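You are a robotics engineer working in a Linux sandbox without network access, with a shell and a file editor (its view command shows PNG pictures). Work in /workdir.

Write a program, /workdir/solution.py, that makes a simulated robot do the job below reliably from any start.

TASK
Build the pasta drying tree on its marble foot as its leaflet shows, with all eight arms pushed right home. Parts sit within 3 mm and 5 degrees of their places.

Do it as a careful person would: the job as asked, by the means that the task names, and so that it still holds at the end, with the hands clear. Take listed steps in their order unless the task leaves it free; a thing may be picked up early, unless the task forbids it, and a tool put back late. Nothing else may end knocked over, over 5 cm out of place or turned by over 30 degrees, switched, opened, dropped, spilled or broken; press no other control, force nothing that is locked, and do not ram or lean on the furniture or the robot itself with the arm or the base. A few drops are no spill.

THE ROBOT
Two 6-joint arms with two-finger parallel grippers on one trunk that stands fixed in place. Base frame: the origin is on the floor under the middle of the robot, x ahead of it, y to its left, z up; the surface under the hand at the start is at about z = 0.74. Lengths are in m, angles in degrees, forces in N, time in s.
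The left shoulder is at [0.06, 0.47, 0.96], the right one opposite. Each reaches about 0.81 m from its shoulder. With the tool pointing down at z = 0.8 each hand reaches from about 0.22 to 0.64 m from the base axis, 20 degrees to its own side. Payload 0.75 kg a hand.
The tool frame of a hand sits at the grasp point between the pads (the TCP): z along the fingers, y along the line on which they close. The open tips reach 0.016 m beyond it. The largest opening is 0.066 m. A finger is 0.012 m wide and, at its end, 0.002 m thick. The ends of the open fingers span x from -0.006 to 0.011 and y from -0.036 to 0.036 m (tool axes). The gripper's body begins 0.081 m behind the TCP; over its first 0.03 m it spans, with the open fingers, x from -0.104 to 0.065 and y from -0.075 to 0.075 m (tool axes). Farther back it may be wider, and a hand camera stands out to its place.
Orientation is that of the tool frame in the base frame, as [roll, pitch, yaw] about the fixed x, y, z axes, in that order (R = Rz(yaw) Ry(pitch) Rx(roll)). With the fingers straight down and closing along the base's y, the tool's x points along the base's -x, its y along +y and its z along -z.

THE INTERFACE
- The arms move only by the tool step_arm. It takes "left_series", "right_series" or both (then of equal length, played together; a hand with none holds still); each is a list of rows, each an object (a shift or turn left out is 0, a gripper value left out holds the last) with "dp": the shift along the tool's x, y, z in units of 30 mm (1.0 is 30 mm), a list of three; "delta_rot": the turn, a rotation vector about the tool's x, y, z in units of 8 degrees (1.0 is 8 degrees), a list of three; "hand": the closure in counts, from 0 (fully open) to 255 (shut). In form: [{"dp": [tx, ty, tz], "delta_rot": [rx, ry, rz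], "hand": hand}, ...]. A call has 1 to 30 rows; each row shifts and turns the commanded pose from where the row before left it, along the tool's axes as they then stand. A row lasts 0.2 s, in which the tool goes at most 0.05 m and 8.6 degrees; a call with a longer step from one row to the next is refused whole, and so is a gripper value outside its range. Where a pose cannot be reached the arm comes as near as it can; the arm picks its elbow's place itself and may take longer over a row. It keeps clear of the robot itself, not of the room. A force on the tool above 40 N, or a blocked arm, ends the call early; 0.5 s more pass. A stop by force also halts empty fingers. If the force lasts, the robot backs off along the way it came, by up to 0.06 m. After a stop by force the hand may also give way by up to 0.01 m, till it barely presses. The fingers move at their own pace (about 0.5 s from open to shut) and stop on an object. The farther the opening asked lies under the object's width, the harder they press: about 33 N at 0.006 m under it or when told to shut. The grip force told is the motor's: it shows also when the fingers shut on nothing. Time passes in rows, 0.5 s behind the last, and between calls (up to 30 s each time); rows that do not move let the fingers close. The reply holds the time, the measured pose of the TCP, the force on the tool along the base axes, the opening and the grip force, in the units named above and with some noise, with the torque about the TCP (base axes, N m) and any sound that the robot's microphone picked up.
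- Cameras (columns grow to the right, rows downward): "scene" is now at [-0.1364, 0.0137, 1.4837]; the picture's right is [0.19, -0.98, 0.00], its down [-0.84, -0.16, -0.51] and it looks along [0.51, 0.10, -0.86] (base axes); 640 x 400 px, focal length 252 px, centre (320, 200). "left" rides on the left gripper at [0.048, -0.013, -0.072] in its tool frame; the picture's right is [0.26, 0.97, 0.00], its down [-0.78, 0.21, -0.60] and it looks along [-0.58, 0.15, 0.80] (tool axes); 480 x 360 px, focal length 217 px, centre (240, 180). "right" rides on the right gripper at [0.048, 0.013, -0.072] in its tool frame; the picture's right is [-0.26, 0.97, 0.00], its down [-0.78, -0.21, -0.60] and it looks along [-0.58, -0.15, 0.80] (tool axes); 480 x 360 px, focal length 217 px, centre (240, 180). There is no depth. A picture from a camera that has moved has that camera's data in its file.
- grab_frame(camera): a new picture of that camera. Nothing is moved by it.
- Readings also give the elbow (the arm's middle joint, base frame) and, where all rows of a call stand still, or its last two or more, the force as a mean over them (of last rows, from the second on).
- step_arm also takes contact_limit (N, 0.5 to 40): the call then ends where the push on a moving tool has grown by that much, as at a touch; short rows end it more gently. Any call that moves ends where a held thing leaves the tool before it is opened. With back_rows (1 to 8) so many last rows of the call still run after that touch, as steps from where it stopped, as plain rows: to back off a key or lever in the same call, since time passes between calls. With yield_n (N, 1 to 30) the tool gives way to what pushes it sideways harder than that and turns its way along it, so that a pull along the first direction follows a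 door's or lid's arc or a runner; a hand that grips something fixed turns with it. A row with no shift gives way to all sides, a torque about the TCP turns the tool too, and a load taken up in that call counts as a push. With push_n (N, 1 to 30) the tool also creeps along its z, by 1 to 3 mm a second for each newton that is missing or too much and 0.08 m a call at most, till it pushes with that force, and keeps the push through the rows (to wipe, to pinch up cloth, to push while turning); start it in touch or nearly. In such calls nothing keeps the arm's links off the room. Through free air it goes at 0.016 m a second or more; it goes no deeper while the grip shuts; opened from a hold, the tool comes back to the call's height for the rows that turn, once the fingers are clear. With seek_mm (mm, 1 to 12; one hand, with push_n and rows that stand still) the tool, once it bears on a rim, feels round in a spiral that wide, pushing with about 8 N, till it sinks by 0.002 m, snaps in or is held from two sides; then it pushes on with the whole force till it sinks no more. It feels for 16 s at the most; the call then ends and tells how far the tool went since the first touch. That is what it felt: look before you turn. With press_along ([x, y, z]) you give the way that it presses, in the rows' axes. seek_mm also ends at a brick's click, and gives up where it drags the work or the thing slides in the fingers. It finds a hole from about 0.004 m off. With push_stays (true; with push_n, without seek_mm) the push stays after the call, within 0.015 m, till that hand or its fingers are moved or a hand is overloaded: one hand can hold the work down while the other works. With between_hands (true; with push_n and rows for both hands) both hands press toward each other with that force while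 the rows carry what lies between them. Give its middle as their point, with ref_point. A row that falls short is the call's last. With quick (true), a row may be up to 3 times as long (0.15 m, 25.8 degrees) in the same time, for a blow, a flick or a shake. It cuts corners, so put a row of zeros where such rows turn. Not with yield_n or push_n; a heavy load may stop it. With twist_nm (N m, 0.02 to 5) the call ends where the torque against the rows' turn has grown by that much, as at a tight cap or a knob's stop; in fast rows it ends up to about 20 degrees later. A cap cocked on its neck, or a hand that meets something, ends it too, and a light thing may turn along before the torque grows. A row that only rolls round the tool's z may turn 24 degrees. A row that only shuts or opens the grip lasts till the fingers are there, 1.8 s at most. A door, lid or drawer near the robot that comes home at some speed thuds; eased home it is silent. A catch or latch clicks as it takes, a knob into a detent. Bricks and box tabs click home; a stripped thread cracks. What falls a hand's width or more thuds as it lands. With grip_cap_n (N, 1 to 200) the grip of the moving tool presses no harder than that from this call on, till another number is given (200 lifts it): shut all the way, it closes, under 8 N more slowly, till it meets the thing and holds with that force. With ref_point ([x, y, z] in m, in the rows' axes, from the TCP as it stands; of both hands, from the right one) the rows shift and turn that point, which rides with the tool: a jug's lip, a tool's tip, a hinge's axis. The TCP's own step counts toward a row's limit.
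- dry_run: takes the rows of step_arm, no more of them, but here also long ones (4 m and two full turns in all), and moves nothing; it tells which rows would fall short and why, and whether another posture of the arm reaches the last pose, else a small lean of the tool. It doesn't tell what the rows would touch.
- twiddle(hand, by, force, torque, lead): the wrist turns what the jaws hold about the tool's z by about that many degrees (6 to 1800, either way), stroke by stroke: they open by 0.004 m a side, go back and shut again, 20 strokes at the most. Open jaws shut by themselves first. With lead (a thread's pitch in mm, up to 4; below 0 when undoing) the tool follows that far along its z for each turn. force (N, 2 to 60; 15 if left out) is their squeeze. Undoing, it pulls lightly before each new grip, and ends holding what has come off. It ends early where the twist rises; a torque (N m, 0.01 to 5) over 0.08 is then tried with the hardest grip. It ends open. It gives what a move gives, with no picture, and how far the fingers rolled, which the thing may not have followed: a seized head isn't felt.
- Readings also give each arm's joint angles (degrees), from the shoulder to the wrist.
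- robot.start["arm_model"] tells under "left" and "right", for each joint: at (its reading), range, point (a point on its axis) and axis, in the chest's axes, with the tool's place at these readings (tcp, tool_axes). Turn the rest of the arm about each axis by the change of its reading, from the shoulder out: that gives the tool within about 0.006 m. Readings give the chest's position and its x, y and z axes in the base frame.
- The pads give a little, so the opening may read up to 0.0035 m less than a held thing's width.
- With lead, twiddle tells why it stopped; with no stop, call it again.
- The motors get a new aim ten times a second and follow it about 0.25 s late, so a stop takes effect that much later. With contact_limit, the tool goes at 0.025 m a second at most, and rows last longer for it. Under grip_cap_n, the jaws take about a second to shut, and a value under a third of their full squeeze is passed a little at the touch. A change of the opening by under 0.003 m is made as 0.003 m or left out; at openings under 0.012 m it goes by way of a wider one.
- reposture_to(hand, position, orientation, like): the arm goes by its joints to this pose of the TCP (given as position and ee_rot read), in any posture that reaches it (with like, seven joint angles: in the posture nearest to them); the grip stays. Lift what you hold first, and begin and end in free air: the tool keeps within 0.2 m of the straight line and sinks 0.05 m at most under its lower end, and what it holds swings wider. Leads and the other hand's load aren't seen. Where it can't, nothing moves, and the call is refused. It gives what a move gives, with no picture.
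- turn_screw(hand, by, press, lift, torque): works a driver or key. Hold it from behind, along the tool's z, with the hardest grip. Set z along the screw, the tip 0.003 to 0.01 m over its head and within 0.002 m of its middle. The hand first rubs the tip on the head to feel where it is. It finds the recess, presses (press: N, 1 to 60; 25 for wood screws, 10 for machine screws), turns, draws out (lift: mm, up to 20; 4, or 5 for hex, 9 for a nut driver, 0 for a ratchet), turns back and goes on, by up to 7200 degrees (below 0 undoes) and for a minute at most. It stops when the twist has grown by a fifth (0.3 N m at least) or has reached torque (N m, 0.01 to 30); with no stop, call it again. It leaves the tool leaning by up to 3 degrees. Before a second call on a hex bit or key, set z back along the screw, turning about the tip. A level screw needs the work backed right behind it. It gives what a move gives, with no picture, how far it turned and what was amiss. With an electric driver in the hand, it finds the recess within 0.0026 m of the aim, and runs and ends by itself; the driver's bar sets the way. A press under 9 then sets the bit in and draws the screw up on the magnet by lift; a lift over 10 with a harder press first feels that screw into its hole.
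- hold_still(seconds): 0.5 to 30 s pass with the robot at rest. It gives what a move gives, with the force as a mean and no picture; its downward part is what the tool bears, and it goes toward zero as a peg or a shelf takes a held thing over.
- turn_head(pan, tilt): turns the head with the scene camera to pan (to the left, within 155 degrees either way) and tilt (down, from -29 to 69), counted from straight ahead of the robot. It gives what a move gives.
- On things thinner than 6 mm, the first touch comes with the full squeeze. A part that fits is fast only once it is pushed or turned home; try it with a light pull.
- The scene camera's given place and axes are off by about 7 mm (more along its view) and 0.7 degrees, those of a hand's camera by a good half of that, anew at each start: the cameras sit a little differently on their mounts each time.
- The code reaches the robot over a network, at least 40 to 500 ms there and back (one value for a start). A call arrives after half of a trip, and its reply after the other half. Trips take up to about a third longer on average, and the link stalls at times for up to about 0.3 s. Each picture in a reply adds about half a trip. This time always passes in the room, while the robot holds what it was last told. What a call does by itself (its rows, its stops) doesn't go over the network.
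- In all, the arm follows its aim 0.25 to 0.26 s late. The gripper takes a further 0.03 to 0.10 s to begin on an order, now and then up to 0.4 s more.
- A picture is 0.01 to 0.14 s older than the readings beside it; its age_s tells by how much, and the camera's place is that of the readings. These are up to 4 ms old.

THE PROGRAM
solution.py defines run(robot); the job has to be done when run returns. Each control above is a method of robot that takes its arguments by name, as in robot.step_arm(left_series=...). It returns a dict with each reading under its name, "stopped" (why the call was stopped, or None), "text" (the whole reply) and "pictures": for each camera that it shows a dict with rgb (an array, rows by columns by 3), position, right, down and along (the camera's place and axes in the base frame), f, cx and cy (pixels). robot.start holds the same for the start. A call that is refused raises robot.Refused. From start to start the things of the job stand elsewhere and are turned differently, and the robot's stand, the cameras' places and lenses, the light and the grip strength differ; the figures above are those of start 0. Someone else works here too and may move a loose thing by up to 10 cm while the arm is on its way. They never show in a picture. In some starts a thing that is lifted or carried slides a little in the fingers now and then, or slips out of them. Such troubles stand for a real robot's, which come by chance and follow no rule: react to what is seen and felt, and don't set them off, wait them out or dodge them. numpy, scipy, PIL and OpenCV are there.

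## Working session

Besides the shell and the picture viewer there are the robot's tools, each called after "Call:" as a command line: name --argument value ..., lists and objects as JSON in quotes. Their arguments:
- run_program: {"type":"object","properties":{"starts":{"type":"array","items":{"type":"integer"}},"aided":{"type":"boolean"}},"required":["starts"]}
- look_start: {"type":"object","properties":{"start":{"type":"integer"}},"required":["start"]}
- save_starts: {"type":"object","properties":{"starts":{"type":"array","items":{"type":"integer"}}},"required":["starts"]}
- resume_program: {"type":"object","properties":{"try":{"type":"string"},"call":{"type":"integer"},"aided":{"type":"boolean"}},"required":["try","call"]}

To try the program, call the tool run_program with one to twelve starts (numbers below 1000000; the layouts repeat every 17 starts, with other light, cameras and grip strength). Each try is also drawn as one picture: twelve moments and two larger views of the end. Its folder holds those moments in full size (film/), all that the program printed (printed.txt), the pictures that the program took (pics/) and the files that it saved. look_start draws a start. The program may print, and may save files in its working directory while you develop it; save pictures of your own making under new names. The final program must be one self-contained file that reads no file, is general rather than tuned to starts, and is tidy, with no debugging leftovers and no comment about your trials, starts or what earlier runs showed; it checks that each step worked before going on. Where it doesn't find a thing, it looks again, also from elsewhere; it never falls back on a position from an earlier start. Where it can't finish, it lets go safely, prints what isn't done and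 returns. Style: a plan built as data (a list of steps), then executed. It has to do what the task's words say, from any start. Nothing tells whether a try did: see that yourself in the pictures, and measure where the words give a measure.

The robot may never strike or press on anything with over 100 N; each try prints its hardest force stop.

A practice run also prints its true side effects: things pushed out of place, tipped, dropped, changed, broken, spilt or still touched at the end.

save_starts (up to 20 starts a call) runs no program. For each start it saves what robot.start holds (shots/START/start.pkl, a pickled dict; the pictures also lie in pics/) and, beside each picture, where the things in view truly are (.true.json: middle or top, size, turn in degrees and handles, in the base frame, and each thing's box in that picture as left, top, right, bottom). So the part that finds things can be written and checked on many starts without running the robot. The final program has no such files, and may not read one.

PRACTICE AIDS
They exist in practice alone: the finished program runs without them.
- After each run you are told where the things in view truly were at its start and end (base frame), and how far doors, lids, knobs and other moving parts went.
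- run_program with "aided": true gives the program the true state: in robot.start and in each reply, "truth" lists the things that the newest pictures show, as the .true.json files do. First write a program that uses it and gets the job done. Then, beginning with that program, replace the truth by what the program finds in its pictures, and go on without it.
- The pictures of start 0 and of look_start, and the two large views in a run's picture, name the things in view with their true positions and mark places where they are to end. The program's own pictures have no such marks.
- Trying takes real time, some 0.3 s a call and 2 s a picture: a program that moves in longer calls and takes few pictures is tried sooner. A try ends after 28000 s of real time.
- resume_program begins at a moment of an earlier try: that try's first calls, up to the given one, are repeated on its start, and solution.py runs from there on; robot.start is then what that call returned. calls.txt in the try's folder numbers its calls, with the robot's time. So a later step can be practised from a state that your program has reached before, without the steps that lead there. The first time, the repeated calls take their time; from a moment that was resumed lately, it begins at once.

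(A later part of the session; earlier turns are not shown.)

```bash
cd /workdir; cat src/40_belief.py src/45_sight.py
```

```text
# ------------------------------------------------------------------ belief

class Belief:
    """A Kalman filter over a tree of frames: the arms' errors, the cameras and the parts."""

    def __init__(self):
        self.nodes, self.P = [], np.zeros((0, 0))

    def add(self, node):
        self.nodes.append(node)
        self.P = np.pad(self.P, (0, 6))
        return slice(len(self.P) - 6, len(self.P))

    def relative(self, node, other):
        """The pose of node in other's frame, and how it varies with the filter's state."""
        T, there = node.world(), other.world()
        axes = spatial(there[:3, :3], T[:3, 3])
        return inverse(there) @ T, np.linalg.solve(axes, node.rates() - other.rates())

    def learn(self, node, other, T, information, pull=np.zeros(6)):
        """Takes in that node was measured at T in other's frame."""
        done = np.zeros(len(self.P))
        for _ in range(3):
            now, G = self.relative(node, other)
            gain = self.P @ G.T @ np.linalg.inv(np.eye(6) + information @ G @ self.P @ G.T)
            change = gain @ (information @ (gap(T, now) + G @ done) + pull)
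            for each in self.nodes:
                each.correct((change - done)[each.states])
            done = change
        self.P -= gain @ information @ G @ self.P
        self.P = (self.P + self.P.T) / 2


class Node:
    """A frame whose pose on its parent is known with some doubt."""

    def __init__(self, belief, parent=None, T=np.eye(4), doubt=spread(0, 0)):
        self.belief, self.states = belief, belief.add(self)
        self.place(parent, T, doubt)

    def place(self, parent, T, doubt):
        self.parent, self.T = parent, T
        P = self.belief.P
        P[self.states], P[:, self.states] = 0, 0
        P[self.states, self.states] = doubt

    def blur(self, doubt):
        self.belief.P[self.states, self.states] += doubt

    def hand_over(self, parent):
        """Hangs the frame on another parent without moving it."""
        self.T, G = self.belief.relative(self, parent)
        F = np.eye(len(self.belief.P))
        F[self.states] = G
        self.parent, self.belief.P = parent, F @ self.belief.P @ F.T

    def correct(self, change):
        self.T = nudge(self.T, change)

    def world(self):
        return self.T if self.parent is None else self.parent.world() @ self.T

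    def own_rates(self):
        return spatial(self.parent.world()[:3, :3], self.world()[:3, 3])

    def rates(self):
        """The frame's twist in the world for a change in each of the filter's states."""
        if self.parent is None:
            return np.zeros((6, len(self.belief.P)))
        rates = self.parent.rates()
        rates[:, self.states] = self.own_rates()
        return rates

    @property
    def at(self):
        return self.world()[:3, 3]


class Camera(Node):
    tints = ()  # the table top's colours as this camera has shown them


class Part(Node):
    """A part: lost (no parent), loose in the room, in a hand, or fitted at a seat of its host."""

    def __init__(self, belief, name, kind):
        super().__init__(belief)
        self.name, self.kind, self.shape = name, KINDS[kind], KINDS[kind].shape
        self.is_arm, self.skin = kind == "arm", skin(self.shape.hulls)
        self.width = self.kind.grip[1] * MM
        self.opening = 0.026 if self.is_arm else min(self.width + 0.032, 0.066)
        self.end = shift(0, 0, -HALF_ARM * self.is_arm)  # the end that goes into the fit
        self.depth = HOLE_DEPTH if self.is_arm else TENON
        self.slack, self.host, self.seat, self.home, self.misses = spread(0, 0), None, None, False, 0

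    @property
    def tip(self):
        return self.T @ self.end

    def in_pads(self, mm, degrees):
        """The covariance of its pose in the hand, for these deviations about the finger pads."""
        lever = spatial(np.eye(3), PAD[:3, 3] - self.T[:3, 3])
        return lever @ spread(mm, degrees) @ lever.T

    def put(self, parent, T, doubt, slack):
        """slack is how far it may turn out to have shifted there."""
        self.place(parent, T, doubt)
        self.slack = slack

    def lose(self):
        """Gives up its place; its pose remains as a hint."""
        self.place(None, self.world(), spread(0, 0))
        self.host, self.home = None, False

    def play(self):
        """The covariance of its pose about its seat."""
        axes = np.kron(np.eye(2), self.seat[:3, :3])
        own = spread([1.5, 1.5, 1.5], [1.2, 1.2, 0.1]) if self.is_arm else spread([0.4, 0.4, 0.4], [0.7, 0.7, PLAY])
        return axes @ own @ axes.T

    def reseat(self):
        self.put(self.host, self.seat, self.play(), spread(4, 3))

    def offset(self):
        """Its pose as seen from its seat."""
        return inverse(self.host.world() @ self.seat) @ self.world()

    def top_seats(self):
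        return [frame(about_z(turn), UP * self.shape.height) for turn in (0, 90, 180, 270)]

    def hole_seats(self):
        along = shift(self.shape.radius - HOLE_DEPTH + HALF_ARM, 0, HOLE_Z)
        return [frame(about_z(self.kind.first_hole + turn)) @ along @ LYING for turn in (0, 90, 180, 270)]

    def twins(self):
        """Turns that leave a loose arm looking the same, each with the drawback of gripping it after that."""
        if not self.is_arm or self.host:
            return [(0, np.eye(4))]
        axis = self.world()[:3, 2]
        ends = [about_z(heading(way)) @ about_y(np.arccos(way[2]) / DEG) for way in (axis, -axis)]
        return [(abs(roll) / 10, frame(self.world()[:3, :3].T @ R @ about_z(roll)))
                for R in ends for roll in (0, -15, 15, -30, 30)]

    def grasps(self):
        """Tool poses in the part's frame, each with its drawback."""
        if self.is_arm:
            return [(abs(tilt - 35) / 10 + behind / 15 + rise,
                     inverse(LYING) @ pointing([behind * MM, 0, rise * MM], 180, tilt) @ inverse(PAD))
                    for behind, tilt, rise in product((14, 40), (15, 25, 35, 45), (0, 4, 7))]
        sides = range(0, 360, 90 if self.kind.first_hole is None else 45)
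        return [(abs(tilt - 33) / 10 + 2 * (side % 90 == self.kind.first_hole),
                 pointing(UP * self.kind.grip[0] * MM, side, tilt) @ inverse(PAD))
                for side, tilt in product(sides, range(-35, 170, 10))]

    def fills(self, width):
        """Whether fingers that stopped at this width can be holding it."""
        return -5 * MM < width - self.width < 3.5 * MM

    def below(self):
        """The parts that it stands on, from the foot up."""
        return [*self.host.below(), self.host] if self.host else []

    def rides_on(self, node):
        return self.parent is node or isinstance(self.parent, Part) and self.parent.rides_on(node)

    def hulls(self, T):
        return [carry(T @ self.world(), hull) for hull in self.shape.hulls]


class Linkage(Node):
    """An arm's six joints; its states are the errors of their readings."""

    UPPER, FORE, HAND = np.array([0.06, 0, 0.3]), 0.3, 0.2
    LOW, HIGH = np.array([-170, -100, 10, -172, 8, -172]), np.array([170, 66, 170, 172, 122, 172])

    def __init__(self, belief, base):
        super().__init__(belief, base, doubt=np.diag(np.array([1.2, 0.7, 0.7, 3, 2, 3]) * DEG) ** 2)
        self.read, self.errors = np.zeros(6), np.zeros(6)

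    @classmethod
    def links(cls, q):
        """Axis and a point on it for each joint, and the tool's pose, from the shoulder."""
        turret = about_z(q[0])
        fore = turret @ about_y(q[1] + q[2])
        elbow = turret @ about_y(q[1]) @ cls.UPPER
        wrist = elbow + fore[:, 2] * cls.FORE
        rolled = fore @ about_z(q[3])
        R = rolled @ about_y(q[4]) @ about_z(q[5])
        axes = np.array([UP, turret[:, 1], turret[:, 1], fore[:, 2], rolled[:, 1], R[:, 2]])
        points = np.array([0 * UP, 0 * UP, elbow, wrist, wrist, wrist])
        return axes, points, frame(R, wrist + R[:, 2] * cls.HAND)

    @classmethod
    def solve(cls, T):
        """Joint angles for a tool pose from the shoulder; None if it is out of reach."""
        wrist = T[:3, 3] - cls.HAND * T[:3, 2]
        upper, kink = np.linalg.norm(cls.UPPER), np.arctan2(cls.UPPER[0], cls.UPPER[2])
        cosine = (wrist @ wrist - upper ** 2 - cls.FORE ** 2) / (2 * upper * cls.FORE)
        if abs(cosine) > 1:
            return None
        bend = np.arccos(cosine)
        lean = np.arctan2(np.hypot(*wrist[:2]), wrist[2])
        lean -= np.arctan2(cls.FORE * np.sin(bend), upper + cls.FORE * cosine)
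        M = (about_z(heading(wrist)) @ about_y((lean + bend) / DEG)).T @ T[:3, :3]
        return np.array([heading(wrist) * DEG, lean - kink, bend + kink, np.arctan2(M[1, 2], M[0, 2]),
                         np.arccos(np.clip(M[2, 2], -1, 1)), np.arctan2(M[2, 1], -M[2, 0])]) / DEG

    def correct(self, change):
        self.errors = self.errors + change / DEG

    def world(self):
        return self.parent.world() @ self.links(self.read + self.errors)[2]

    def own_rates(self):
        axes, points, _ = self.links(self.read + self.errors)
        base = self.parent.world()
        axes = axes @ base[:3, :3].T
        return np.c_[np.cross(carry(base, points), axes), axes].T


# ------------------------------------------------------------------- sight

ON_TABLE = spread([5, 5, 0.1], [0.05, 0.05, 6])
TUMBLED = spread([5, 5, 6], [5, 5, 6])


class Table:
    """The free strip of table top between its front edge and the two leaflet stands."""

    def __init__(self, view):
        grid = self.grid(0.15, 0.95, -0.7, 0.7, 5 * MM)
        mask = view.on_plane(view.colour("table", self.grid(0.3, 0.6, -0.35, 0.4, 0.01).reshape(-1, 3)), grid) > 0.5
        mask = cv2.morphologyEx(mask.astype(np.uint8), cv2.MORPH_OPEN, np.ones((3, 3)))
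        _, labels, sizes, _ = cv2.connectedComponentsWithStats(cv2.dilate(mask, np.ones((5, 5))))
        if len(sizes) < 2 or sizes[1:, 4].max() < 4000:
            raise Trouble("the table top is not to be seen")
        mask = (mask > 0) & (labels == 1 + sizes[1:, 4].argmax())
        used = mask.sum(0) > 4
        x, y = np.where(mask, grid[..., 0], np.nan)[:, used], grid[0, used, 1]
        self.right, self.left, self.middle = y.min(), y.max(), (y.min() + y.max()) / 2
        self.front = np.percentile(np.nanmin(x, axis=0), 30)
        self.backs = [np.percentile(np.nanmax(x, axis=0)[side], 65) for side in (y > self.middle, y <= self.middle)]
        self.rack = None

    @staticmethod
    def grid(x0, x1, y0, y1, step):
        x, y = np.mgrid[x0:x1:step, y0:y1:step]
        return np.dstack([x, y, np.full_like(x, TABLE)])

    def inset(self, points):
        """How far inside the strip these points lie."""
        x, y = points[..., 0], points[..., 1]
        back = np.where(y > self.middle, *self.backs)
        return np.min([x - self.front, back - x, self.left - y, y - self.right], axis=0)

    def spots(self, step, margin):
        points = self.grid(0.17, 0.95, -0.7, 0.7, step).reshape(-1, 3)
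        return points[self.inset(points) > margin]

    def clearance(self, points):
        """Distance to the top and the rack, and to the robot's own platform and the stands.

        The left stand leans toward the robot, the right one away from it.
        """
        x, y, z = points.T
        over, below = z - (TABLE + 0.27), [z - TABLE]
        if self.rack is not None:
            local = carry(inverse(self.rack), points)
            below += [np.maximum(corners[0] - local, local - corners[-1]).max(1) for corners in RACK_BLOCKS]
        beside = [np.maximum(x - 0.175, z - 0.835),
                  np.max([self.backs[0] - x, over, self.middle - 0.02 - y], axis=0),
                  np.maximum((self.backs[1] - x + 0.55 * (z - TABLE)) * 0.87, over)]
        return np.min(below), np.min(beside)


class Sight:
    """Finds parts in pictures and keeps the belief in line with them."""

    def __init__(self):
        self.belief = Belief()
        self.room = Node(self.belief)
        self.parts = {name: Part(self.belief, name, name) for name in KINDS if name != "arm"}
        self.parts.update({f"arm {n}": Part(self.belief, f"arm {n}", "arm") for n in range(1, 9)})
        self.table = None
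        self.random = np.random.default_rng(0)

    def known(self, but=()):
        return [part for part in self.parts.values() if part.parent is not None and part not in but]

    def loose(self):
        return [part for part in self.known() if part.parent is self.room]

    def blockers(self, view, part):
        """The other parts that may hide some of this one."""
        back = inverse(view.camera.world())
        ray = unit(carry(back, part.at)) if part.parent else None
        others = [(other.shape, back @ other.world()) for other in self.known([part])]
        return [(shape, T) for shape, T in others if ray is None or np.linalg.norm(np.cross(ray, T[:3, 3])) < 0.25]

    def expectation(self, view, part):
        """The part's pose in the camera's frame, its doubt, and the map from the axes of the part's parent."""
        T, G = self.belief.relative(part, view.camera)
        axes = (inverse(view.camera.world()) @ part.parent.world())[:3, :3]
        return T, G @ self.belief.P @ G.T + spread(0.3, 0.2), np.kron(np.eye(2), axes)

    def best_fit(self, view, part, expected, doubt, poses=None):
        """The best fit within doubt of the expected pose, or near the given poses."""
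        others = self.blockers(view, part)
        span = 3 * view.f * np.sqrt(doubt[0, 0] + doubt[1, 1]) / max(expected[2, 3], 0.05)
        starts = [expected]
        if poses is not None:
            starts = view.search(part.shape, poses, 10, others)[:4]
        elif span > 7:
            draws = self.random.multivariate_normal(np.zeros(6), doubt, 24)
            starts += view.search(part.shape, starts + [nudge(expected, x) for x in draws], min(span, 30), others)[:2]
        return max((view.fit(part.shape, T, expected, doubt, others) for T in starts),
                   key=lambda fit: fit.merit, default=Fit(expected))

    def absorb(self, view, part, fit):
        """Learns from a fit, allowing for edges that all lie a little off."""
        ray, distance = unit(fit.T[:3, 3]), np.linalg.norm(fit.T[:3, 3])
        floor = spread(0.15 * distance / view.f / MM, 0.2)
        floor[:3, :3] += np.outer(ray, ray) * (0.15 * distance ** 2 / view.f / max(part.shape.radius, 0.015)) ** 2
        damp = np.linalg.inv(np.eye(6) + fit.information @ floor)
        self.belief.learn(part, view.camera, fit.T, damp @ fit.information, damp @ fit.pull)

    @staticmethod
    def plausible(T, expected, doubt):
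        miss = gap(T, expected)
        return miss @ np.linalg.solve(doubt, miss) < 25

    def track(self, view, part, slack=None, poses=None):
        """Measures a part about where it is believed to be, or within its slack. Returns whether it is there."""
        slack = part.slack if slack is None else slack
        expected, doubt, axes = self.expectation(view, part)
        fit = self.best_fit(view, part, expected, doubt)
        fits = fit.count >= 16 and fit.share >= 0.55 and self.plausible(fit.T, expected, doubt)
        if poses or fit.count >= 16 and (not fits or fit.share < 0.8):
            doubt = doubt + axes @ slack @ axes.T
            wider = self.best_fit(view, part, expected, doubt, poses)
            if (wider.share >= 0.6 and wider.merit > (1.1 * fit.merit + 4 if fits else 0.15 * fit.count + 4)
                    and self.plausible(wider.T, expected, doubt)):
                part.blur(slack)
                fit, fits = wider, True
        if fits:
            self.absorb(view, part, fit)
        return fits

    def vanished(self, view, part):
        """Whether a loose part's place is in plain view and shows nothing of its colour."""
        T = inverse(view.camera.world()) @ part.world()
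        shown = len(view.edges(part.shape, T, self.blockers(view, part))[0])
        if np.linalg.norm(T[:3, 3]) > 0.3 or shown < 0.7 * len(part.shape.outline(inverse(T)[:3, 3])[0]):
            return False
        body = view.cover([carry(T, hull) for hull in part.shape.hulls]) & view.free
        return view.colour(part.kind.colour, self.table.spots(0.01, 0.01))[body].mean() < 0.1

    def untwist(self, view, part):
        """Tries the turns in which a loose part looks much the same. Returns by how much it was off."""
        T, others = self.belief.relative(part, view.camera)[0], self.blockers(view, part)
        starts = [T @ frame(about_z(turn)) for turn in part.kind.twists]
        fits = [view.fit(part.shape, start, start, spread(1, 3), others, (3, 2, 2)) for start in starts]
        if not fits:
            return 0
        turn = heading((inverse(T) @ max(fits, key=lambda fit: fit.share).T)[:3, 0])
        if abs(turn) > 3:
            part.T = part.T @ frame(about_z(turn))
            part.blur(spread(0, [0, 0, 3]))
            self.track(view, part)
        return abs(turn)

    def resting(self, part, tumbled):
        """The poses in which the part can rest on the table at the origin."""
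        for tilt in part.kind.rests if tumbled else part.kind.rests[:1]:
            faces = (0, 45) if 0 < tilt < 180 and len(part.shape.hulls[0]) == 16 else (0,)
            yaws = range(0, 180, 3) if part.is_arm else range(0, 360, 10) if 0 < tilt < 180 else (0,)
            for face, yaw in product(faces, yaws):
                R = about_z(yaw) @ about_y(tilt) @ about_z(face)
                height = -(np.vstack(part.shape.hulls) @ R[2]).min()
                yield frame(R, [0, 0, RACK_HEIGHT if part.is_arm else 0 if tilt == 0 else height])

    def candidates(self, view, part, tumbled=False, count=3):
        """The likeliest poses of a part in the room by its colour, away from the other known parts."""
        spots, paint = self.table.spots(4 * MM, part.shape.radius - 0.04), self.paint(view, part)
        if view.camera.parent is not self.room:
            spots = spots[np.linalg.norm(spots - view.camera.at, axis=1) < 0.44]
        inner, shell = part.shape.filling(-3 * MM), part.shape.filling(8 * MM)
        found = []
        for rest in self.resting(part, tumbled):
            middle = carry(rest, inner.mean(0))
            near = spots[view.on_plane(paint, spots + middle + rest[:3, 2] * 0.008) > 0.3]
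            inside, around = (view.on_plane(paint, near[:, None] + carry(rest, p)).mean(1) for p in (inner, shell))
            score = inside - 0.7 * around
            found += [(score[k], shift(near[k]) @ rest) for k in np.argsort(-score)[:200] if score[k] > 0.25]
        chosen = []
        for _, T in sorted(found, key=lambda entry: -entry[0]):
            middle = carry(T, inner.mean(0))
            if all(np.linalg.norm(carry(other, inner) - middle, axis=1).min() > 0.018 for other in chosen):
                chosen.append(T)
                if len(chosen) == count:
                    break
        return chosen

    def convincing(self, view, part, fit):
        """Whether a fit shows the whole part from near, on the table, and standing out by its colour."""
        whole = len(part.shape.outline(inverse(fit.T)[:3, 3])[0])
        if (fit.share < 0.65 or fit.count < (0.9 if part.is_arm else 0.65) * whole
                or np.linalg.norm(fit.T[:3, 3]) > 0.42 or self.table.inset((view.camera.world() @ fit.T)[:3, 3]) < -0.03):
            return False
        hulls = [carry(fit.T, hull) for hull in part.shape.hulls]
        paint, body = self.paint(view, part), view.cover(hulls)
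        inside = ~(cv2.dilate((~body).astype(np.uint8), np.ones((3, 3))) > 0) & view.free
        around = view.cover(hulls, 5) & ~view.cover(hulls, 2) & view.free
        contrast = paint[inside].mean() - paint[around].mean() if inside.any() and around.any() else 0
        return contrast > (0.7 if part.kind.colour == "wood" else 0.5)

    def paint(self, view, part):
        """How much each pixel has the part's colour, leaving out the other known parts."""
        back = inverse(view.camera.world())
        hulls = [hull for other in self.known([part]) for hull in other.hulls(back)]
        return view.colour(part.kind.colour, self.table.spots(0.01, 0.01)) * ~view.cover(hulls, 1)

    def identify(self, view, part, T, tumbled=False):
        """Looks for the part's edges at a candidate pose; if they are there, that is where it now is."""
        flat = T[2, 2] > 0.99 and not part.is_arm
        slack = ON_TABLE if flat else TUMBLED
        before = part.parent, part.T, part.slack, self.belief.P.copy()
        was = self.expectation(view, part)[:2] if part.parent is self.room else None
        resting = ON_TABLE if flat or part.is_arm and not tumbled else TUMBLED
        part.put(self.room, T, resting + spread([15, 15, 0], [0, 0, 40]), slack)
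        expected, doubt, _ = self.expectation(view, part)
        turns = range(-45, 45, 6) if abs(T[2, 2]) > 0.99 else (-6, -3, 0, 3, 6)
        back = inverse(view.camera.world())
        fit = self.best_fit(view, part, expected, doubt, [back @ nudge(T, np.r_[0, 0, 0, UP * a * DEG]) for a in turns])
        seen = self.convincing(view, part, fit) and self.plausible(fit.T, expected, doubt)
        if seen and was and flat:
            same = [fit.T @ frame(about_z(a)) for a in range(0, 360, 90)]
            same = [T for T in same if self.plausible(T, *was)]
            if same:
                part.parent, part.T, part.slack, self.belief.P = before
                fit = fit._replace(T=same[0])
        if seen:
            self.absorb(view, part, fit)
        else:
            part.parent, part.T, part.slack, self.belief.P = before
        return seen

    def find(self, view, part, tumbled=False):
        return any(self.identify(view, part, T, tumbled) for T in self.candidates(view, part, tumbled))

    def find_arms(self, view):
        """Adds the loose arms that the picture shows to the known ones."""
        lost = [part for part in self.parts.values() if part.is_arm and part.parent is None]
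        for T in self.candidates(view, lost[0], count=len(lost) + 2) if lost else ():
            if lost and self.identify(view, lost[0], T):
                lost.pop(0)
```

```bash
cd /workdir; cat src/50_arm.py src/55_space.py src/60_cell.py
```

```text
# -------------------------------------------------------------------- arms

class Arm:
    """One arm. Poses are true ones: the known errors of its readings and its friction are made up for.

    Where a method takes tip, it is that frame, given in the tool's, which goes to the pose T.
    """

    WOBBLE = spread(0.5, 0.3)

    def __init__(self, cell, side):
        self.cell, self.robot, self.side = cell, cell.robot, side
        self.sign = 1 if side == "left" else -1
        self.shoulder = shift(0.06, 0.47 * self.sign, 0.96)
        self.parked = pointing([0.25, 0.5 * self.sign, 1.1], 0, 0)
        belief = cell.belief
        self.linkage = Linkage(belief, Node(belief, cell.room, self.shoulder, spread(8, 0.15)))
        self.tool = Node(belief, self.linkage, doubt=self.WOBBLE)
        right, down = [0.256 * self.sign, 0.9667, 0], [-0.7756, 0.2055 * self.sign, -0.5968]
        mount = frame(spin(spin_of(np.c_[right, down, np.cross(right, down)])), [0.048, -0.013 * self.sign, -0.0725])
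        self.camera = Camera(belief, self.tool, mount, spread(3.5, 0.3))
        self.aim = self.read = self.angles = self.width = self.load = None
        self.way, self.trim = np.zeros(6), np.zeros((2, 6))

    def take(self, reply):
        """Takes in the readings of a reply."""
        roll, pitch, yaw = reply[self.side + "_ee_rot"]
        read = frame(about_z(yaw) @ about_y(pitch) @ about_x(roll), reply[self.side + "_position"])
        if self.read is not None:
            moved = gap(read, self.read)
            keep = np.exp(-np.linalg.norm(moved[:3]) / 0.5 - np.linalg.norm(moved[3:]) / 2)
            P, states = self.cell.belief.P, self.tool.states
            P[states] *= keep
            P[:, states] *= keep
            self.tool.blur(self.WOBBLE * (1 - keep ** 2))
            self.tool.T = nudge(np.eye(4), keep * gap(self.tool.T, np.eye(4)))
        self.read, self.width, self.angles = read, reply[self.side + "_grip_width"], reply[self.side + "_joint angles"]
        self.linkage.read = Linkage.solve(inverse(self.shoulder) @ read)

    @property
    def pose(self):
        return self.tool.world()

    def bearing(self, point):
        return heading(point - self.shoulder[:3, 3])

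    def distance(self, points):
        return np.linalg.norm((points - self.shoulder[:3, 3])[..., :2], axis=-1)

    def joints_for(self, T):
        """The readings at which the tool truly is at T; None if it can't get there."""
        q = Linkage.solve(inverse(self.linkage.parent.world()) @ T @ inverse(self.tool.T))
        if q is None:
            return None
        q = q - self.linkage.errors
        return q if ((q > Linkage.LOW) & (q < Linkage.HIGH)).all() else None

    def strain(self, T):
        """How awkward a pose is: 0 well inside the joints' ranges, infinite out of reach."""
        q = self.joints_for(T)
        if q is None:
            return np.inf
        beyond = np.array([(65 - q[2]) / 14, (q[2] - 145) / 7, (abs(q[3]) - 90) / 30, (30 - q[4]) / 7,
                           (q[4] - 105) / 5, (abs(q[5]) - 135) / 12]).clip(0)
        return beyond @ beyond + (abs(q[3]) + abs(q[5])) / 250 if beyond.max() < 2.5 else np.inf

    def lag(self, q, way):
        """How far each joint rests from its command, under gravity, after moving this way."""
        load = np.sin(q[1] * DEG + 0.2) + 0.6 * np.sin((q[1] + q[2]) * DEG)
        lean = Linkage.links(q)[2][:3, 2] @ level(q[0])
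        sag = np.array([0, 0.05 + 1.05 * load + 0.2 * lean, 0.45, -0.4 * np.sin(q[3] * DEG), 0.15 * lean, 0])
        friction = np.array([0.11, 0.5 + 0.5 * load, 0.32, 0.15, 0.2, 0.2])
        return sag - way * friction + (self.trim[0] * (1 + way) + self.trim[1] * (1 - way)) / 2

    def command(self, q, way=np.zeros(6)):
        """The pose to command for these readings; with no way given, the joints neither push nor creep."""
        return self.shoulder @ Linkage.links(q - self.lag(q, way))[2]

    def commands(self, path):
        """The commands that lead the joints through a list of readings."""
        aims, last, self.way = [], self.linkage.read, np.zeros(6)
        for q in path:
            moves = abs(q - last) > 0.03
            self.way, last = np.where(moves, np.sign(q - last), self.way), np.where(moves, q, last)
            aims.append(self.command(q, self.way))
        return aims

    def send(self, aims):
        """Commands these poses, a row each."""
        rows = []
        for aim in aims:
            step = gap(aim, self.aim)
            count = int(max(np.linalg.norm(step[:3]) / 0.045, np.linalg.norm(step[3:]) / (8 * DEG))) + 1
            for _ in range(count):
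                axes = self.aim[:3, :3].T
                self.aim = nudge(self.aim, step / count)
                rows.append({"dp": (axes @ step[:3] / count / 0.03).tolist(),
                             "delta_rot": (axes @ step[3:] / count / (8 * DEG)).tolist()})
        for k in range(0, len(rows), 30):
            self.play(rows[k:k + 30])

    def play(self, rows):
        reply = self.cell.take(self.robot.step_arm(**{self.side + "_series": rows}))
        stopped = reply["stopped"] or "commanded pose is now" in reply["text"]
        if stopped:
            self.reset(self.command(self.linkage.read))
        self.cell.feel()
        if stopped:
            raise Trouble(f"the {self.side} arm was stopped")

    def reset(self, T):
        """Commands a pose outright, so that the commanded pose is known again."""
        R = T[:3, :3]
        angles = [heading([R[2, 2], R[2, 1]]), -np.arcsin(R[2, 0]) / DEG, heading(R[:, 0])]
        try:
            reply = self.robot.reposture_to(hand=self.side, position=T[:3, 3].tolist(), orientation=angles,
                                            like=self.angles)
        except self.robot.Refused:
            self.aim = self.read
        else:
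            self.cell.take(reply)
            self.aim = self.read if reply["stopped"] else T

    def line(self, start, T, pace, tip):
        """Joint readings along the straight way from start to T, pace apart."""
        step = gap(T, start)
        count = int(max(np.linalg.norm(step[:3]), np.linalg.norm(step[3:]) * 0.2) / pace) + 1
        path = [self.joints_for(nudge(start, step * (k + 1) / count) @ inverse(tip)) for k in range(count)]
        if any(q is None for q in path):
            raise Trouble(f"the {self.side} arm can't reach a pose")
        return path

    def follow(self, path):
        aims = self.commands(path)
        self.send(aims + [aims[-1]] * 2 + [self.command(path[-1])])

    def glide(self, T, pace=0.012, tip=np.eye(4)):
        self.follow(self.line(self.pose @ tip, T, pace, tip))

    def push(self, poses, tip):
        """Moves the command on through these poses, wherever the tip is held up, and keeps the force."""
        aims = self.commands([q for a, b in zip(poses, poses[1:]) for q in self.line(a, b, 2.5 * MM, tip)])
        self.send(aims + [aims[-1]])

    def relax(self):
        self.send([self.command(self.linkage.read)])

    def miss(self, T, tip=np.eye(4)):
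        step = gap(T, self.pose @ tip)
        return max(np.linalg.norm(step[:3]), np.linalg.norm(step[3:]) * 0.08)

    def settle(self, T, tip=np.eye(4), within=1.2 * MM):
        """Homes in on T through free air, learning the joints' friction on the way."""
        for _ in range(4):
            if self.miss(T, tip) < within:
                return
            path = self.line(self.pose @ tip, T, 0.01, tip)
            self.follow(path)
            off = (self.linkage.read - path[-1]) * abs(self.way)
            self.trim[(self.way < 0).astype(int), np.arange(6)] += np.clip(0.35 * off, -0.2, 0.2)

    def grip(self, width):
        if abs(width - self.width) > 3 * MM:
            self.play([{"hand": int(np.clip(255 * (1 - width / 0.066), 0, 255))}, {}])


# -------------------------------------------------------------- free space

class Space:
    """The room that an arm has between the other things.

    With width given, it is judged for the hand alone at that opening; else as it is, with its load, which may
    have slid down by sag.
    """

    def __init__(self, cell, arm, width=None, without=(), extra=(), sag=0.0):
        self.arm, self.table = arm, cell.table
        load = [part for part in cell.known() if part.rides_on(arm.tool)]
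        hulls = hand_hulls(width or arm.width)
        hulls += [np.vstack([hull, hull - sag * arm.pose[2, :3]])
                  for part in load for hull in part.hulls(inverse(arm.pose)) if width is None]
        self.planes, self.skin = [ConvexHull(hull).equations for hull in hulls], skin(hulls, 0.01)
        self.skin = np.vstack([self.skin, *hulls[:2]])
        other = cell.other(arm)
        forearm = np.linspace(*self.forearm(other, other.linkage.read)[:2], 10)
        self.points = np.vstack([carry(other.pose, skin(hand_hulls(other.width), 0.02)), *extra,
                                 *(forearm + corner for corner in cuboid(*[(-25, 25)] * 3)),
                                 *(carry(part.world(), part.skin) for part in cell.known([*load, *without]))])

    @staticmethod
    def forearm(arm, q):
        """The elbow, the wrist and the tool's pose at these readings."""
        _, points, T = Linkage.links(q + arm.linkage.errors)
        base = arm.linkage.parent.world()
        return *carry(base, points[2:4]), base @ T @ arm.tool.T

    def room(self, q):
        """The least distance to anything. That to the table top and the rack counts threefold: it is known best."""
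        if q is None:
            return -np.inf
        elbow, wrist, T = self.forearm(self.arm, q)
        below, beside = self.table.clearance(carry(T, self.skin))
        forearm = min(from_segment(self.points, elbow, wrist).min(), *self.table.clearance(np.linspace(elbow, wrist, 6)))
        local = carry(inverse(T), self.points)
        local = local[((local > self.skin.min(0) - 0.04) & (local < self.skin.max(0) + 0.04)).all(1)]
        near = [(local @ planes[:, :3].T + planes[:, 3]).max(1).min(initial=0.04) for planes in self.planes]
        return min(3 * below, beside, forearm - 0.045, *near)

    def access(self, T):
        """The least room on the hand's straight way in to T, and above it."""
        poses = [shift(UP * LIFT) @ T, *(T @ shift(0, 0, -back) for back in (0, 0.025, 0.05, APPROACH))]
        return min(self.room(self.arm.joints_for(pose)) for pose in poses)

    def passage(self, a, b):
        """Readings on the way from a to b, the joints moving evenly."""
        distance = np.linalg.norm(self.forearm(self.arm, a)[2][:3, 3] - self.forearm(self.arm, b)[2][:3, 3])
        return np.linspace(a, b, int(max(abs(b - a).max() / 5, distance / 0.03)) + 2)[1:]

    def route(self, T, margin):
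        """Readings that lead to T with room to spare, by way of other poses where need be; None if none do."""
        arm = self.arm
        poses = [T, arm.parked]
        for end in (arm.pose, T):
            axes = about_z(arm.bearing(end[:3, 3]))
            poses += [end @ shift(0, 0, -out) for out in (0.05, 0.12)]
            poses += [shift(axes @ way) @ end for way in
                      ((0, 0, 0.04), (0, 0, 0.1), (0, 0, 0.2), (-0.1, 0, 0.02), (-0.08, 0, 0.15), (-0.15, 0, 0.28),
                       (-0.04, 0.08, 0.03), (-0.04, -0.08, 0.03), (-0.18, 0, 0.05), (-0.2, 0, 0.2))]
        nodes = [arm.linkage.read, *map(arm.joints_for, poses)]
        if nodes[1] is None:
            return None
        ends = [(arm.pose[:3, 3], self.room(nodes[0])), (T[:3, 3], self.room(nodes[1]))]

        def clear(q):
            at = self.forearm(arm, q)[2][:3, 3]
            wanted = (min(room - 3 * MM, room / 2) + 10 * margin * np.linalg.norm(at - end) for end, room in ends)
            return self.room(q) > min(margin, *wanted)

        nodes = np.array(nodes[:2] + [q for q in nodes[2:] if q is not None and clear(q)])
        lengths = np.linalg.norm((nodes[:, None] - nodes) * [1, 1, 1, 0.4, 0.5, 0.3], axis=2) + 5
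        checked = set()
        while True:
            cost, before = dijkstra(lengths, indices=1, return_predecessors=True)
            if np.isinf(cost[0]):
                return None
            legs = [(0, before[0])]
            while legs[-1][1] != 1:
                legs.append((legs[-1][1], before[legs[-1][1]]))
            for a, b in legs:
                if (a, b) not in checked and not all(map(clear, self.passage(nodes[a], nodes[b]))):
                    lengths[a, b] = lengths[b, a] = np.inf
                    break
                checked.add((a, b))
            else:
                return [q for a, b in legs for q in (*self.passage(nodes[a], nodes[b]), nodes[b])]


# --------------------------------------------------------------- work cell

class Cell(Sight):
    """Moves the hands through free air, and looks with them and the head."""

    def __init__(self, robot):
        super().__init__()
        self.robot, self.foot = robot, self.parts["foot"]
        self.left, self.right = self.arms = Arm(self, "left"), Arm(self, "right")
        self.head = Camera(self.belief)
        self.take(robot.start)

    def other(self, arm):
        return self.right if arm is self.left else self.left

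    def take(self, reply):
        for arm in self.arms:
            arm.take(reply)
        return reply

    def feel(self):
        """Checks that the hands still have what they gripped."""
        for arm in self.arms:
            part = arm.load
            if part and not part.fills(arm.width):
                arm.load = None
                if part.host:
                    part.reseat()
                else:
                    part.lose()
                raise Trouble(f"the {part.name} slipped from the {arm.side} hand")

    def travel(self, arm, T):
        if arm.miss(T) < 0.01:
            return
        for sag, margin in ((0.025, 0.02), (0, 0.02), (0, 0.006))[arm.load is None:]:
            path = Space(self, arm, sag=sag).route(T, margin)
            if path:
                return arm.follow(path)
        raise Trouble(f"the {arm.side} arm finds no clear way")

    def park(self, arm):
        if not (arm.load and arm.load.host):
            self.travel(arm, arm.parked)

    def picture(self, arm):
        """A picture from this hand, with both hands' fingers masked."""
        view = View(self.robot.grab_frame(camera=arm.side)["pictures"][arm.side], arm.camera)
        for each in self.arms:
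            T = inverse(arm.camera.world()) @ each.pose
            view.free &= ~view.cover([carry(T, side) for hull in FINGER_HULLS
                                      for side in both_fingers(hull, each.width)], 2)
        return view

    def overview(self):
        """A picture from the head, with the arms out of its way."""
        if self.head.parent is None:
            self.robot.turn_head(pan=0, tilt=50)
        for arm in self.arms if self.table else ():
            self.park(arm)
        picture = self.robot.grab_frame(camera="scene")["pictures"]["scene"]
        if self.head.parent is None:
            axes = spin(spin_of(np.c_[picture["right"], picture["down"], picture["along"]]))
            self.head.place(self.room, frame(axes, picture["position"]), spread(10, 0.8))
        return View(picture, self.head)

    def calibrate(self, arm):
        """Finds how the hand's camera sits, from the open fingers in its picture."""
        view = self.picture(arm)
        view.free[:] = True
        T, G = self.belief.relative(arm.tool, arm.camera)
        points, _, normals = view.edges(finger_shape(arm.width, FINGER_EDGES[:3]), T)
        dark = cv2.GaussianBlur((view.rgb.max(2) < 90).astype(np.float32), (0, 0), 1.5)
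        shifts = np.mgrid[-12:13, -12:13, -12:13].reshape(3, -1).T * MM
        pixels = view.pixels(points[::2] + shifts[:, None])
        contrast = abs(view.sample(dark, pixels + 2.5 * normals[::2]) - view.sample(dark, pixels - 2.5 * normals[::2]))
        start = shift(shifts[contrast.mean(1).argmax()]) @ T
        fit = view.fit(finger_shape(arm.width), start, T, G @ self.belief.P @ G.T + spread(0.1, 0.01))
        if fit.share > 0.7:
            self.belief.learn(arm.tool, arm.camera, fit.T, fit.information, fit.pull)
        return fit.share > 0.7

    def peer(self, arm, point, side=0, height=0.19):
        """A picture of a point from the hand, at this height over it and turned to this side where it can be."""
        options = []
        for rise, turn, tilt in product((0, 0.1, 0.2), (0, -30, 30, -60, 60), (0, 15, -15, 30, 45)):
            T = pointing([0, 0, 0], arm.bearing(point) + side + turn, tilt)
            eye, ray = carry(T, arm.camera.T[:3, 3]), T[:3, :3] @ about_y(-20)[:, 2]
            distance = (height + rise + eye[2]) / -ray[2]
            T[:3, 3] = point - distance * ray - eye
            options.append((arm.strain(T) + 25 * distance + abs(turn) / 20, T))
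        space = Space(self, arm)
        for cost, T in sorted(options, key=lambda option: option[0]):
            if cost < np.inf and space.room(arm.joints_for(T)) > 0.025:
                self.travel(arm, T)
                return self.picture(arm)
        return None

    def scan(self, view, wanted=None):
        """Brings the loose parts in a picture up to date, and looks for the lost ones."""
        for part in self.loose():
            if not self.track(view, part) and self.vanished(view, part):
                self.mislay(part)
        for part in self.parts.values():
            if part.parent is None and not part.is_arm and not self.find(view, part) and part is wanted:
                self.find(view, part, tumbled=True)
        self.find_arms(view)

    def whereabouts(self, part, overview):
        """Where to look for a lost part: where it last was, where the head sees its colour, and then everywhere."""
        if part.at[2] > 0:
            yield np.r_[part.at[:2], TABLE]
        for T in self.candidates(overview or self.overview(), part, part.at[2] > 0):
            yield T[:3, 3]
        for y in np.linspace(self.table.left - 0.12, self.table.right + 0.12, 5):
            for x in (self.table.front + 0.07, min(self.table.backs) - 0.1):
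                yield np.array([x, y, TABLE])

    def seek(self, part, overview=None):
        """Looks round the table until a lost part is found; of the arms, any one will do."""
        lost = len(self.known())
        for k, point in enumerate(self.whereabouts(part, overview)):
            arm = min(self.arms, key=lambda each: each.distance(point) + (each.load is not None))
            self.park(self.other(arm))
            view = self.peer(arm, point, (0, 25, -25)[k % 3])
            if view:
                self.scan(view, part)
            if part.parent is not None or part.is_arm and len(self.known()) > lost:
                return
        raise Trouble(f"the {part.name} is not to be found")

    def mislay(self, part):
        """Gives up the place of a part and of what is on it; the loose arms go together."""
        for each in self.known():
            if part in (each, *each.below()) or part.is_arm and each.is_arm and each.parent is part.parent is self.room:
                if each is not part:
                    each.lose()
        part.lose()
        for arm in self.arms:
            if arm.load and arm.load.parent is None:
                arm.load = None

    def confirm(self, arm, part, view=None):
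        """Measures a part from where the hand is, and raises if it or its neighbours aren't as they were taken to be."""
        view = view or self.picture(arm)
        if not self.track(view, part):
            self.doubt(arm, part, view)
        if part.host:
            self.track(view, part.host)
        elif self.untwist(view, part) > 15:
            raise Trouble(f"the {part.name} is turned another way")
        for other in self.loose():
            if other is not part and not other.is_arm and self.vanished(view, other):
                self.mislay(other)
                self.scan(view, other)
                raise Trouble(f"the {other.name} is no longer where it was")

    def doubt(self, arm, part, view):
        """Deals with a part that was not seen in its place: a loose one is looked for, a fitted one looked at again."""
        for side in (35, -35) if part.host or part.rides_on(self.other(arm).tool) else ():
            view = self.peer(arm, part.at, side, 0.1) or view
            if self.track(view, part):
                break
        else:
            self.mislay(part)
            self.scan(view, part)
        raise Trouble(f"the {part.name} was not seen where it should be")
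```

```bash
cd /workdir; cat src/70_hands.py src/80_plan.py; cat dev/e9.py
```

```text
# ---------------------------------------------------------------- handling

Choice = namedtuple("Choice", "cost twin grasp destination")


class Handler(Cell):
    """Picks parts up, puts them down and fits them."""

    def choose(self, arm, part, destinations, extra=()):
        """The best grasp that has room both where the part is and at one of the destinations; None if none has."""
        space = Space(self, arm, part.opening, [part], extra)
        best, starts = Choice(np.inf, None, None, None), []
        for (roll, twin), (drawback, grasp) in product(part.twins(), part.grasps()):
            T = part.world() @ twin @ grasp
            starts.append(Choice(roll + drawback + arm.strain(T), twin, grasp, T))
        for cost, twin, grasp, T in sorted(starts, key=lambda choice: choice.cost):
            if cost >= best.cost:
                break
            cost += self.squeeze(space, T)
            ends = [(cost + arm.strain(there @ grasp), there) for there in destinations if cost < best.cost]
            for total, there in sorted(ends, key=lambda end: end[0])[:6]:
                if total < best.cost:
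                    total += self.squeeze(space, there @ grasp)
                    best = min(best, Choice(total, twin, grasp, there), key=lambda choice: choice.cost)
        return best if best.cost < np.inf else None

    @staticmethod
    def squeeze(space, T):
        """The drawback of how little room the hand has at T."""
        room = space.access(T)
        return 5 * ramp(room, 0.014, 0) if room > 2 * MM else np.inf

    def grasp(self, arm, part, grasp, looks=(APPROACH, 0.04)):
        """Shuts the fingers on a part, looking at it from these distances on the way in."""
        def goal(back):
            return part.world() @ grasp @ shift(0, 0, -back)

        self.park(self.other(arm))
        arm.grip(part.opening)
        self.travel(arm, goal(looks[0]))
        for back in (*looks[1:], 0.027):
            self.confirm(arm, part)
            arm.settle(goal(back), within=1.2 * MM if back < 0.03 else 4 * MM)
        arm.glide(goal(0), 0.007)
        arm.grip(0)
        if not part.fills(arm.width):
            arm.grip(part.opening)
            arm.glide(arm.pose @ shift(0, 0, -APPROACH))
            raise Trouble(f"the {arm.side} hand missed the {part.name}")
        part.hand_over(arm.tool)
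        part.blur(part.in_pads([1, 2, 1], [3, 1.5, 3]))
        between_pads = np.diag(np.array([0, 2.5 / MM, 0, 1 / DEG, 0, 1 / DEG]) ** 2)
        self.belief.learn(part, arm.tool, inverse(grasp), between_pads)
        arm.load, part.slack = part, part.in_pads([3, 0.5, 3], [1, 4, 1])

    def pick(self, arm, part, choice):
        part.T = part.T @ choice.twin
        self.grasp(arm, part, choice.grasp)
        arm.glide(shift(UP * LIFT) @ arm.pose, 0.007)

    def check_load(self, arm, view):
        """Measures how the held part now lies in the fingers, in which it may have slid and swung."""
        part = arm.load
        part.blur(part.in_pads([0.3, 0.1, 0.3], [0.1, 0.4, 0.1]))
        for sinking in ((0,), (-8, 8, 16)):
            poses = [inverse(arm.camera.T) @ PAD @ frame(about_y(swing), (0, 0, sunk * MM)) @ inverse(PAD) @ part.T
                     @ shift(0, 0, slide * MM)
                     for sunk, swing, slide in product(sinking, range(-25, 26, 5), range(-44, 21, 4))]
            if self.track(view, part, part.in_pads([12, 0.5, 12], [1, 10, 1]), poses):
                return
        raise Trouble(f"the {part.name} is not to be seen in the {arm.side} hand")

    def let_go(self, arm):
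        """Opens the fingers, leaving the part where it is, and draws the hand back."""
        part = arm.load
        arm.relax()
        arm.load, clear = None, arm.pose @ shift(0, 0, -0.055)
        if part.host:
            clear = shift(part.world()[:3, 2] * 0.035 * part.is_arm) @ clear
            part.reseat()
        else:
            part.hand_over(self.room)
            T = part.T
            if slope_of(T) < 12:
                part.T, part.slack = frame(about_z(heading(T[:3, 0])), [*T[:2, 3], TABLE]), ON_TABLE
                part.blur(ON_TABLE / 9)
            else:
                part.slack = TUMBLED
                part.blur(TUMBLED / 4)
        arm.grip(part.opening)
        arm.glide(clear, 0.01)

    def set_down(self, arm, T):
        """Puts the held part on the table at T."""
        part = arm.load
        self.travel(arm, shift(UP * 0.035) @ T @ inverse(part.T))
        self.check_load(arm, self.picture(arm))
        arm.settle(shift(UP * 0.008) @ T, part.T, 2 * MM)
        arm.push([part.world(), shift(UP * -3 * MM) @ T], part.T)
        self.let_go(arm)
        self.confirm(arm, part)

    def take_aim(self, arm, host):
        """Measures the held part and its host in one picture."""
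        view = self.picture(arm)
        self.check_load(arm, view)
        if not self.track(view, host):
            self.doubt(arm, host, view)
        if host is not self.foot:
            self.track(view, self.foot)

    def enter(self, arm, host, seat):
        """Lines the held part up with a seat of host, by sight, and brings it home there."""
        part, holder = arm.load, self.other(arm)
        rise = 0.02 * (holder.load is host)

        def goal(out, above=0.0):
            return shift(UP * above) @ host.world() @ seat @ shift(0, 0, part.depth + out) @ part.end

        self.travel(arm, goal(0.035, rise) @ inverse(part.tip))
        self.take_aim(arm, host)
        if rise:  # the holding hand's camera sees the tip from the side while it is over the hole
            arm.settle(goal(6 * MM, rise), part.tip, 3 * MM)
            view = self.picture(holder)
            self.check_load(holder, view)
            part.blur(part.in_pads([0.7, 0.1, 0.7], [0.1, 0.7, 0.1]))
            self.track(view, part, spread(0, 0))
        for _ in range(3):
            arm.settle(goal(8 * MM), part.tip, 2 * MM)
            self.take_aim(arm, host)
            if arm.miss(goal(8 * MM), part.tip) < 3.5 * MM:
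                break
        aside = shift(level(137 * part.misses) * min(part.misses, 3) * 0.8 * MM)
        arm.settle(goal(3.5 * MM) @ aside, part.tip, MM)
        part.host, part.seat = host, seat
        self.press(arm, aside)

    def press(self, arm, aside=np.eye(4)):
        """Pushes the held part along its fit, rocking it where it sticks, until it is felt to stop at its seat."""
        part = arm.load
        seat, goal = part.host.world() @ part.seat, part.world() @ part.end

        def out():
            return part.offset()[2, 3]

        for aim in (part.depth - 6 * MM, part.depth - 12 * MM, -4 * MM, -7.5 * MM, -11 * MM):
            if aim < out() - 2 * MM:
                start, goal = goal, seat @ shift(0, 0, aim) @ part.end @ aside
                arm.push([start, goal], part.tip)
                if out() > aim + 3 * MM:
                    arm.push([goal, *(goal @ shift(level(45 * k) * 2.2 * MM) for k in range(9)), goal], part.tip)
                if out() > aim + 3 * MM:
                    break
        if abs(out()) > 5 * MM:
            back = part.depth + 8 * MM - out()
            part.host, part.misses = None, part.misses + 1
            arm.relax()
            arm.glide(part.world() @ shift(0, 0, back), 0.004, part.T)
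            raise Trouble(f"the {part.name} does not go into its fit")

    def proud(self, arm, part):
        """How far a fitted part is seen to stand out of its seat."""
        part.blur(spread(2, 1.5))
        view = self.picture(arm)
        self.track(view, part.host)
        if not self.track(view, part):
            self.doubt(arm, part, view)
        T = part.offset()
        return T[2, 3] + max(0, slope_of(T) - 2) * MM


# -------------------------------------------------------------------- plan

Step = namedtuple("Step", "words action arguments")


def tier(hub):
    return [*(Step(f"push arm {n} of 4 home in the {hub}", Builder.fit_arm, (hub, n)) for n in range(1, 5)),
            Step(f"square up the tree under the {hub}", Builder.square_up, (hub,))]


PLAN = [
    Step("find the parts", Builder.survey, ()),
    Step("make room for the tree", Builder.make_room, ()),
    Step("bring the foot within reach", Builder.bring_foot, ()),
    Step("put the column on the foot", Builder.stack, ("column", "foot")),
    Step("put the dark hub on the column", Builder.stack, ("dark hub", "column")),
    *tier("dark hub"),
    Step("put the spacer on the dark hub", Builder.stack, ("spacer", "dark hub")),
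    Step("put the teal hub on the spacer", Builder.stack, ("teal hub", "spacer")),
    *tier("teal hub"),
    Step("put the finial on the teal hub", Builder.stack, ("finial", "teal hub")),
]
TRIES = 10


def holds(builder, step):
    """Whether what a finished step achieved is still so."""
    if step.action is Builder.bring_foot:
        return builder.foot.parent is not None and np.linalg.norm(builder.foot.at - builder.workplace) < 0.04
    if step.action is Builder.stack:
        return builder.parts[step.arguments[0]].home
    if step.action is Builder.fit_arm:
        return sum(part.home for part in builder.fitted_arms(builder.parts[step.arguments[0]])) >= step.arguments[1]
    return True


def run(robot):
    builder, finished, failures = Builder(robot), set(), Counter()
    while True:
        open_steps = [step for step in PLAN if step not in finished or not holds(builder, step)]
        if not open_steps or failures[open_steps[0]] >= TRIES:
            break
        step = open_steps[0]
        try:
            step.action(builder, *step.arguments)
            finished.add(step)
            print("done:", step.words)
        except Trouble as trouble:
            failures[step] += 1
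            print(f"trouble ({step.words}): {trouble}")
    builder.withdraw()
    for step in open_steps:
        print("not done:", step.words)

def mapping(self, arm, aside=None):
    part=arm.load
    def tip(): return (part.offset()@part.end)[:3,3]/MM+[0,0,75-22]
    pts=[(0,0),(1,0),(-1,0),(0,1),(0,-1),(2,0),(-2,0),(0,2),(0,-2),(1.2,1.2),(-1.2,1.2),(1.2,-1.2),(-1.2,-1.2),(-3,0),(3,0),(0,3),(0,-3),(-2.2,2.2),(-2.2,-2.2),(0,0),(-4,0),(-1,0)]
    for k,(x,y) in enumerate(pts):
        def goal(o): return part.host.world()@part.seat@shift(x*MM,y*MM,part.depth+o*MM)@part.end
        arm.glide(goal(5),0.004,part.tip)
        if k%4==0: self.take_aim(arm,part.host)
        arm.glide(goal(1.2),0.004,part.tip); a=tip()
        arm.push([part.world()@part.end,part.world()@part.end@shift(0,0,-5.2*MM)],part.tip); b=tip()
        log('PECK',(x,y),'before',a,'after',b,'IN' if b[2]<-2.3 else '')
        arm.glide(part.world()@shift(0,0,(3-b[2])*MM),0.004,part.T)
    raise RuntimeError('end')
Handler.press=mapping
```

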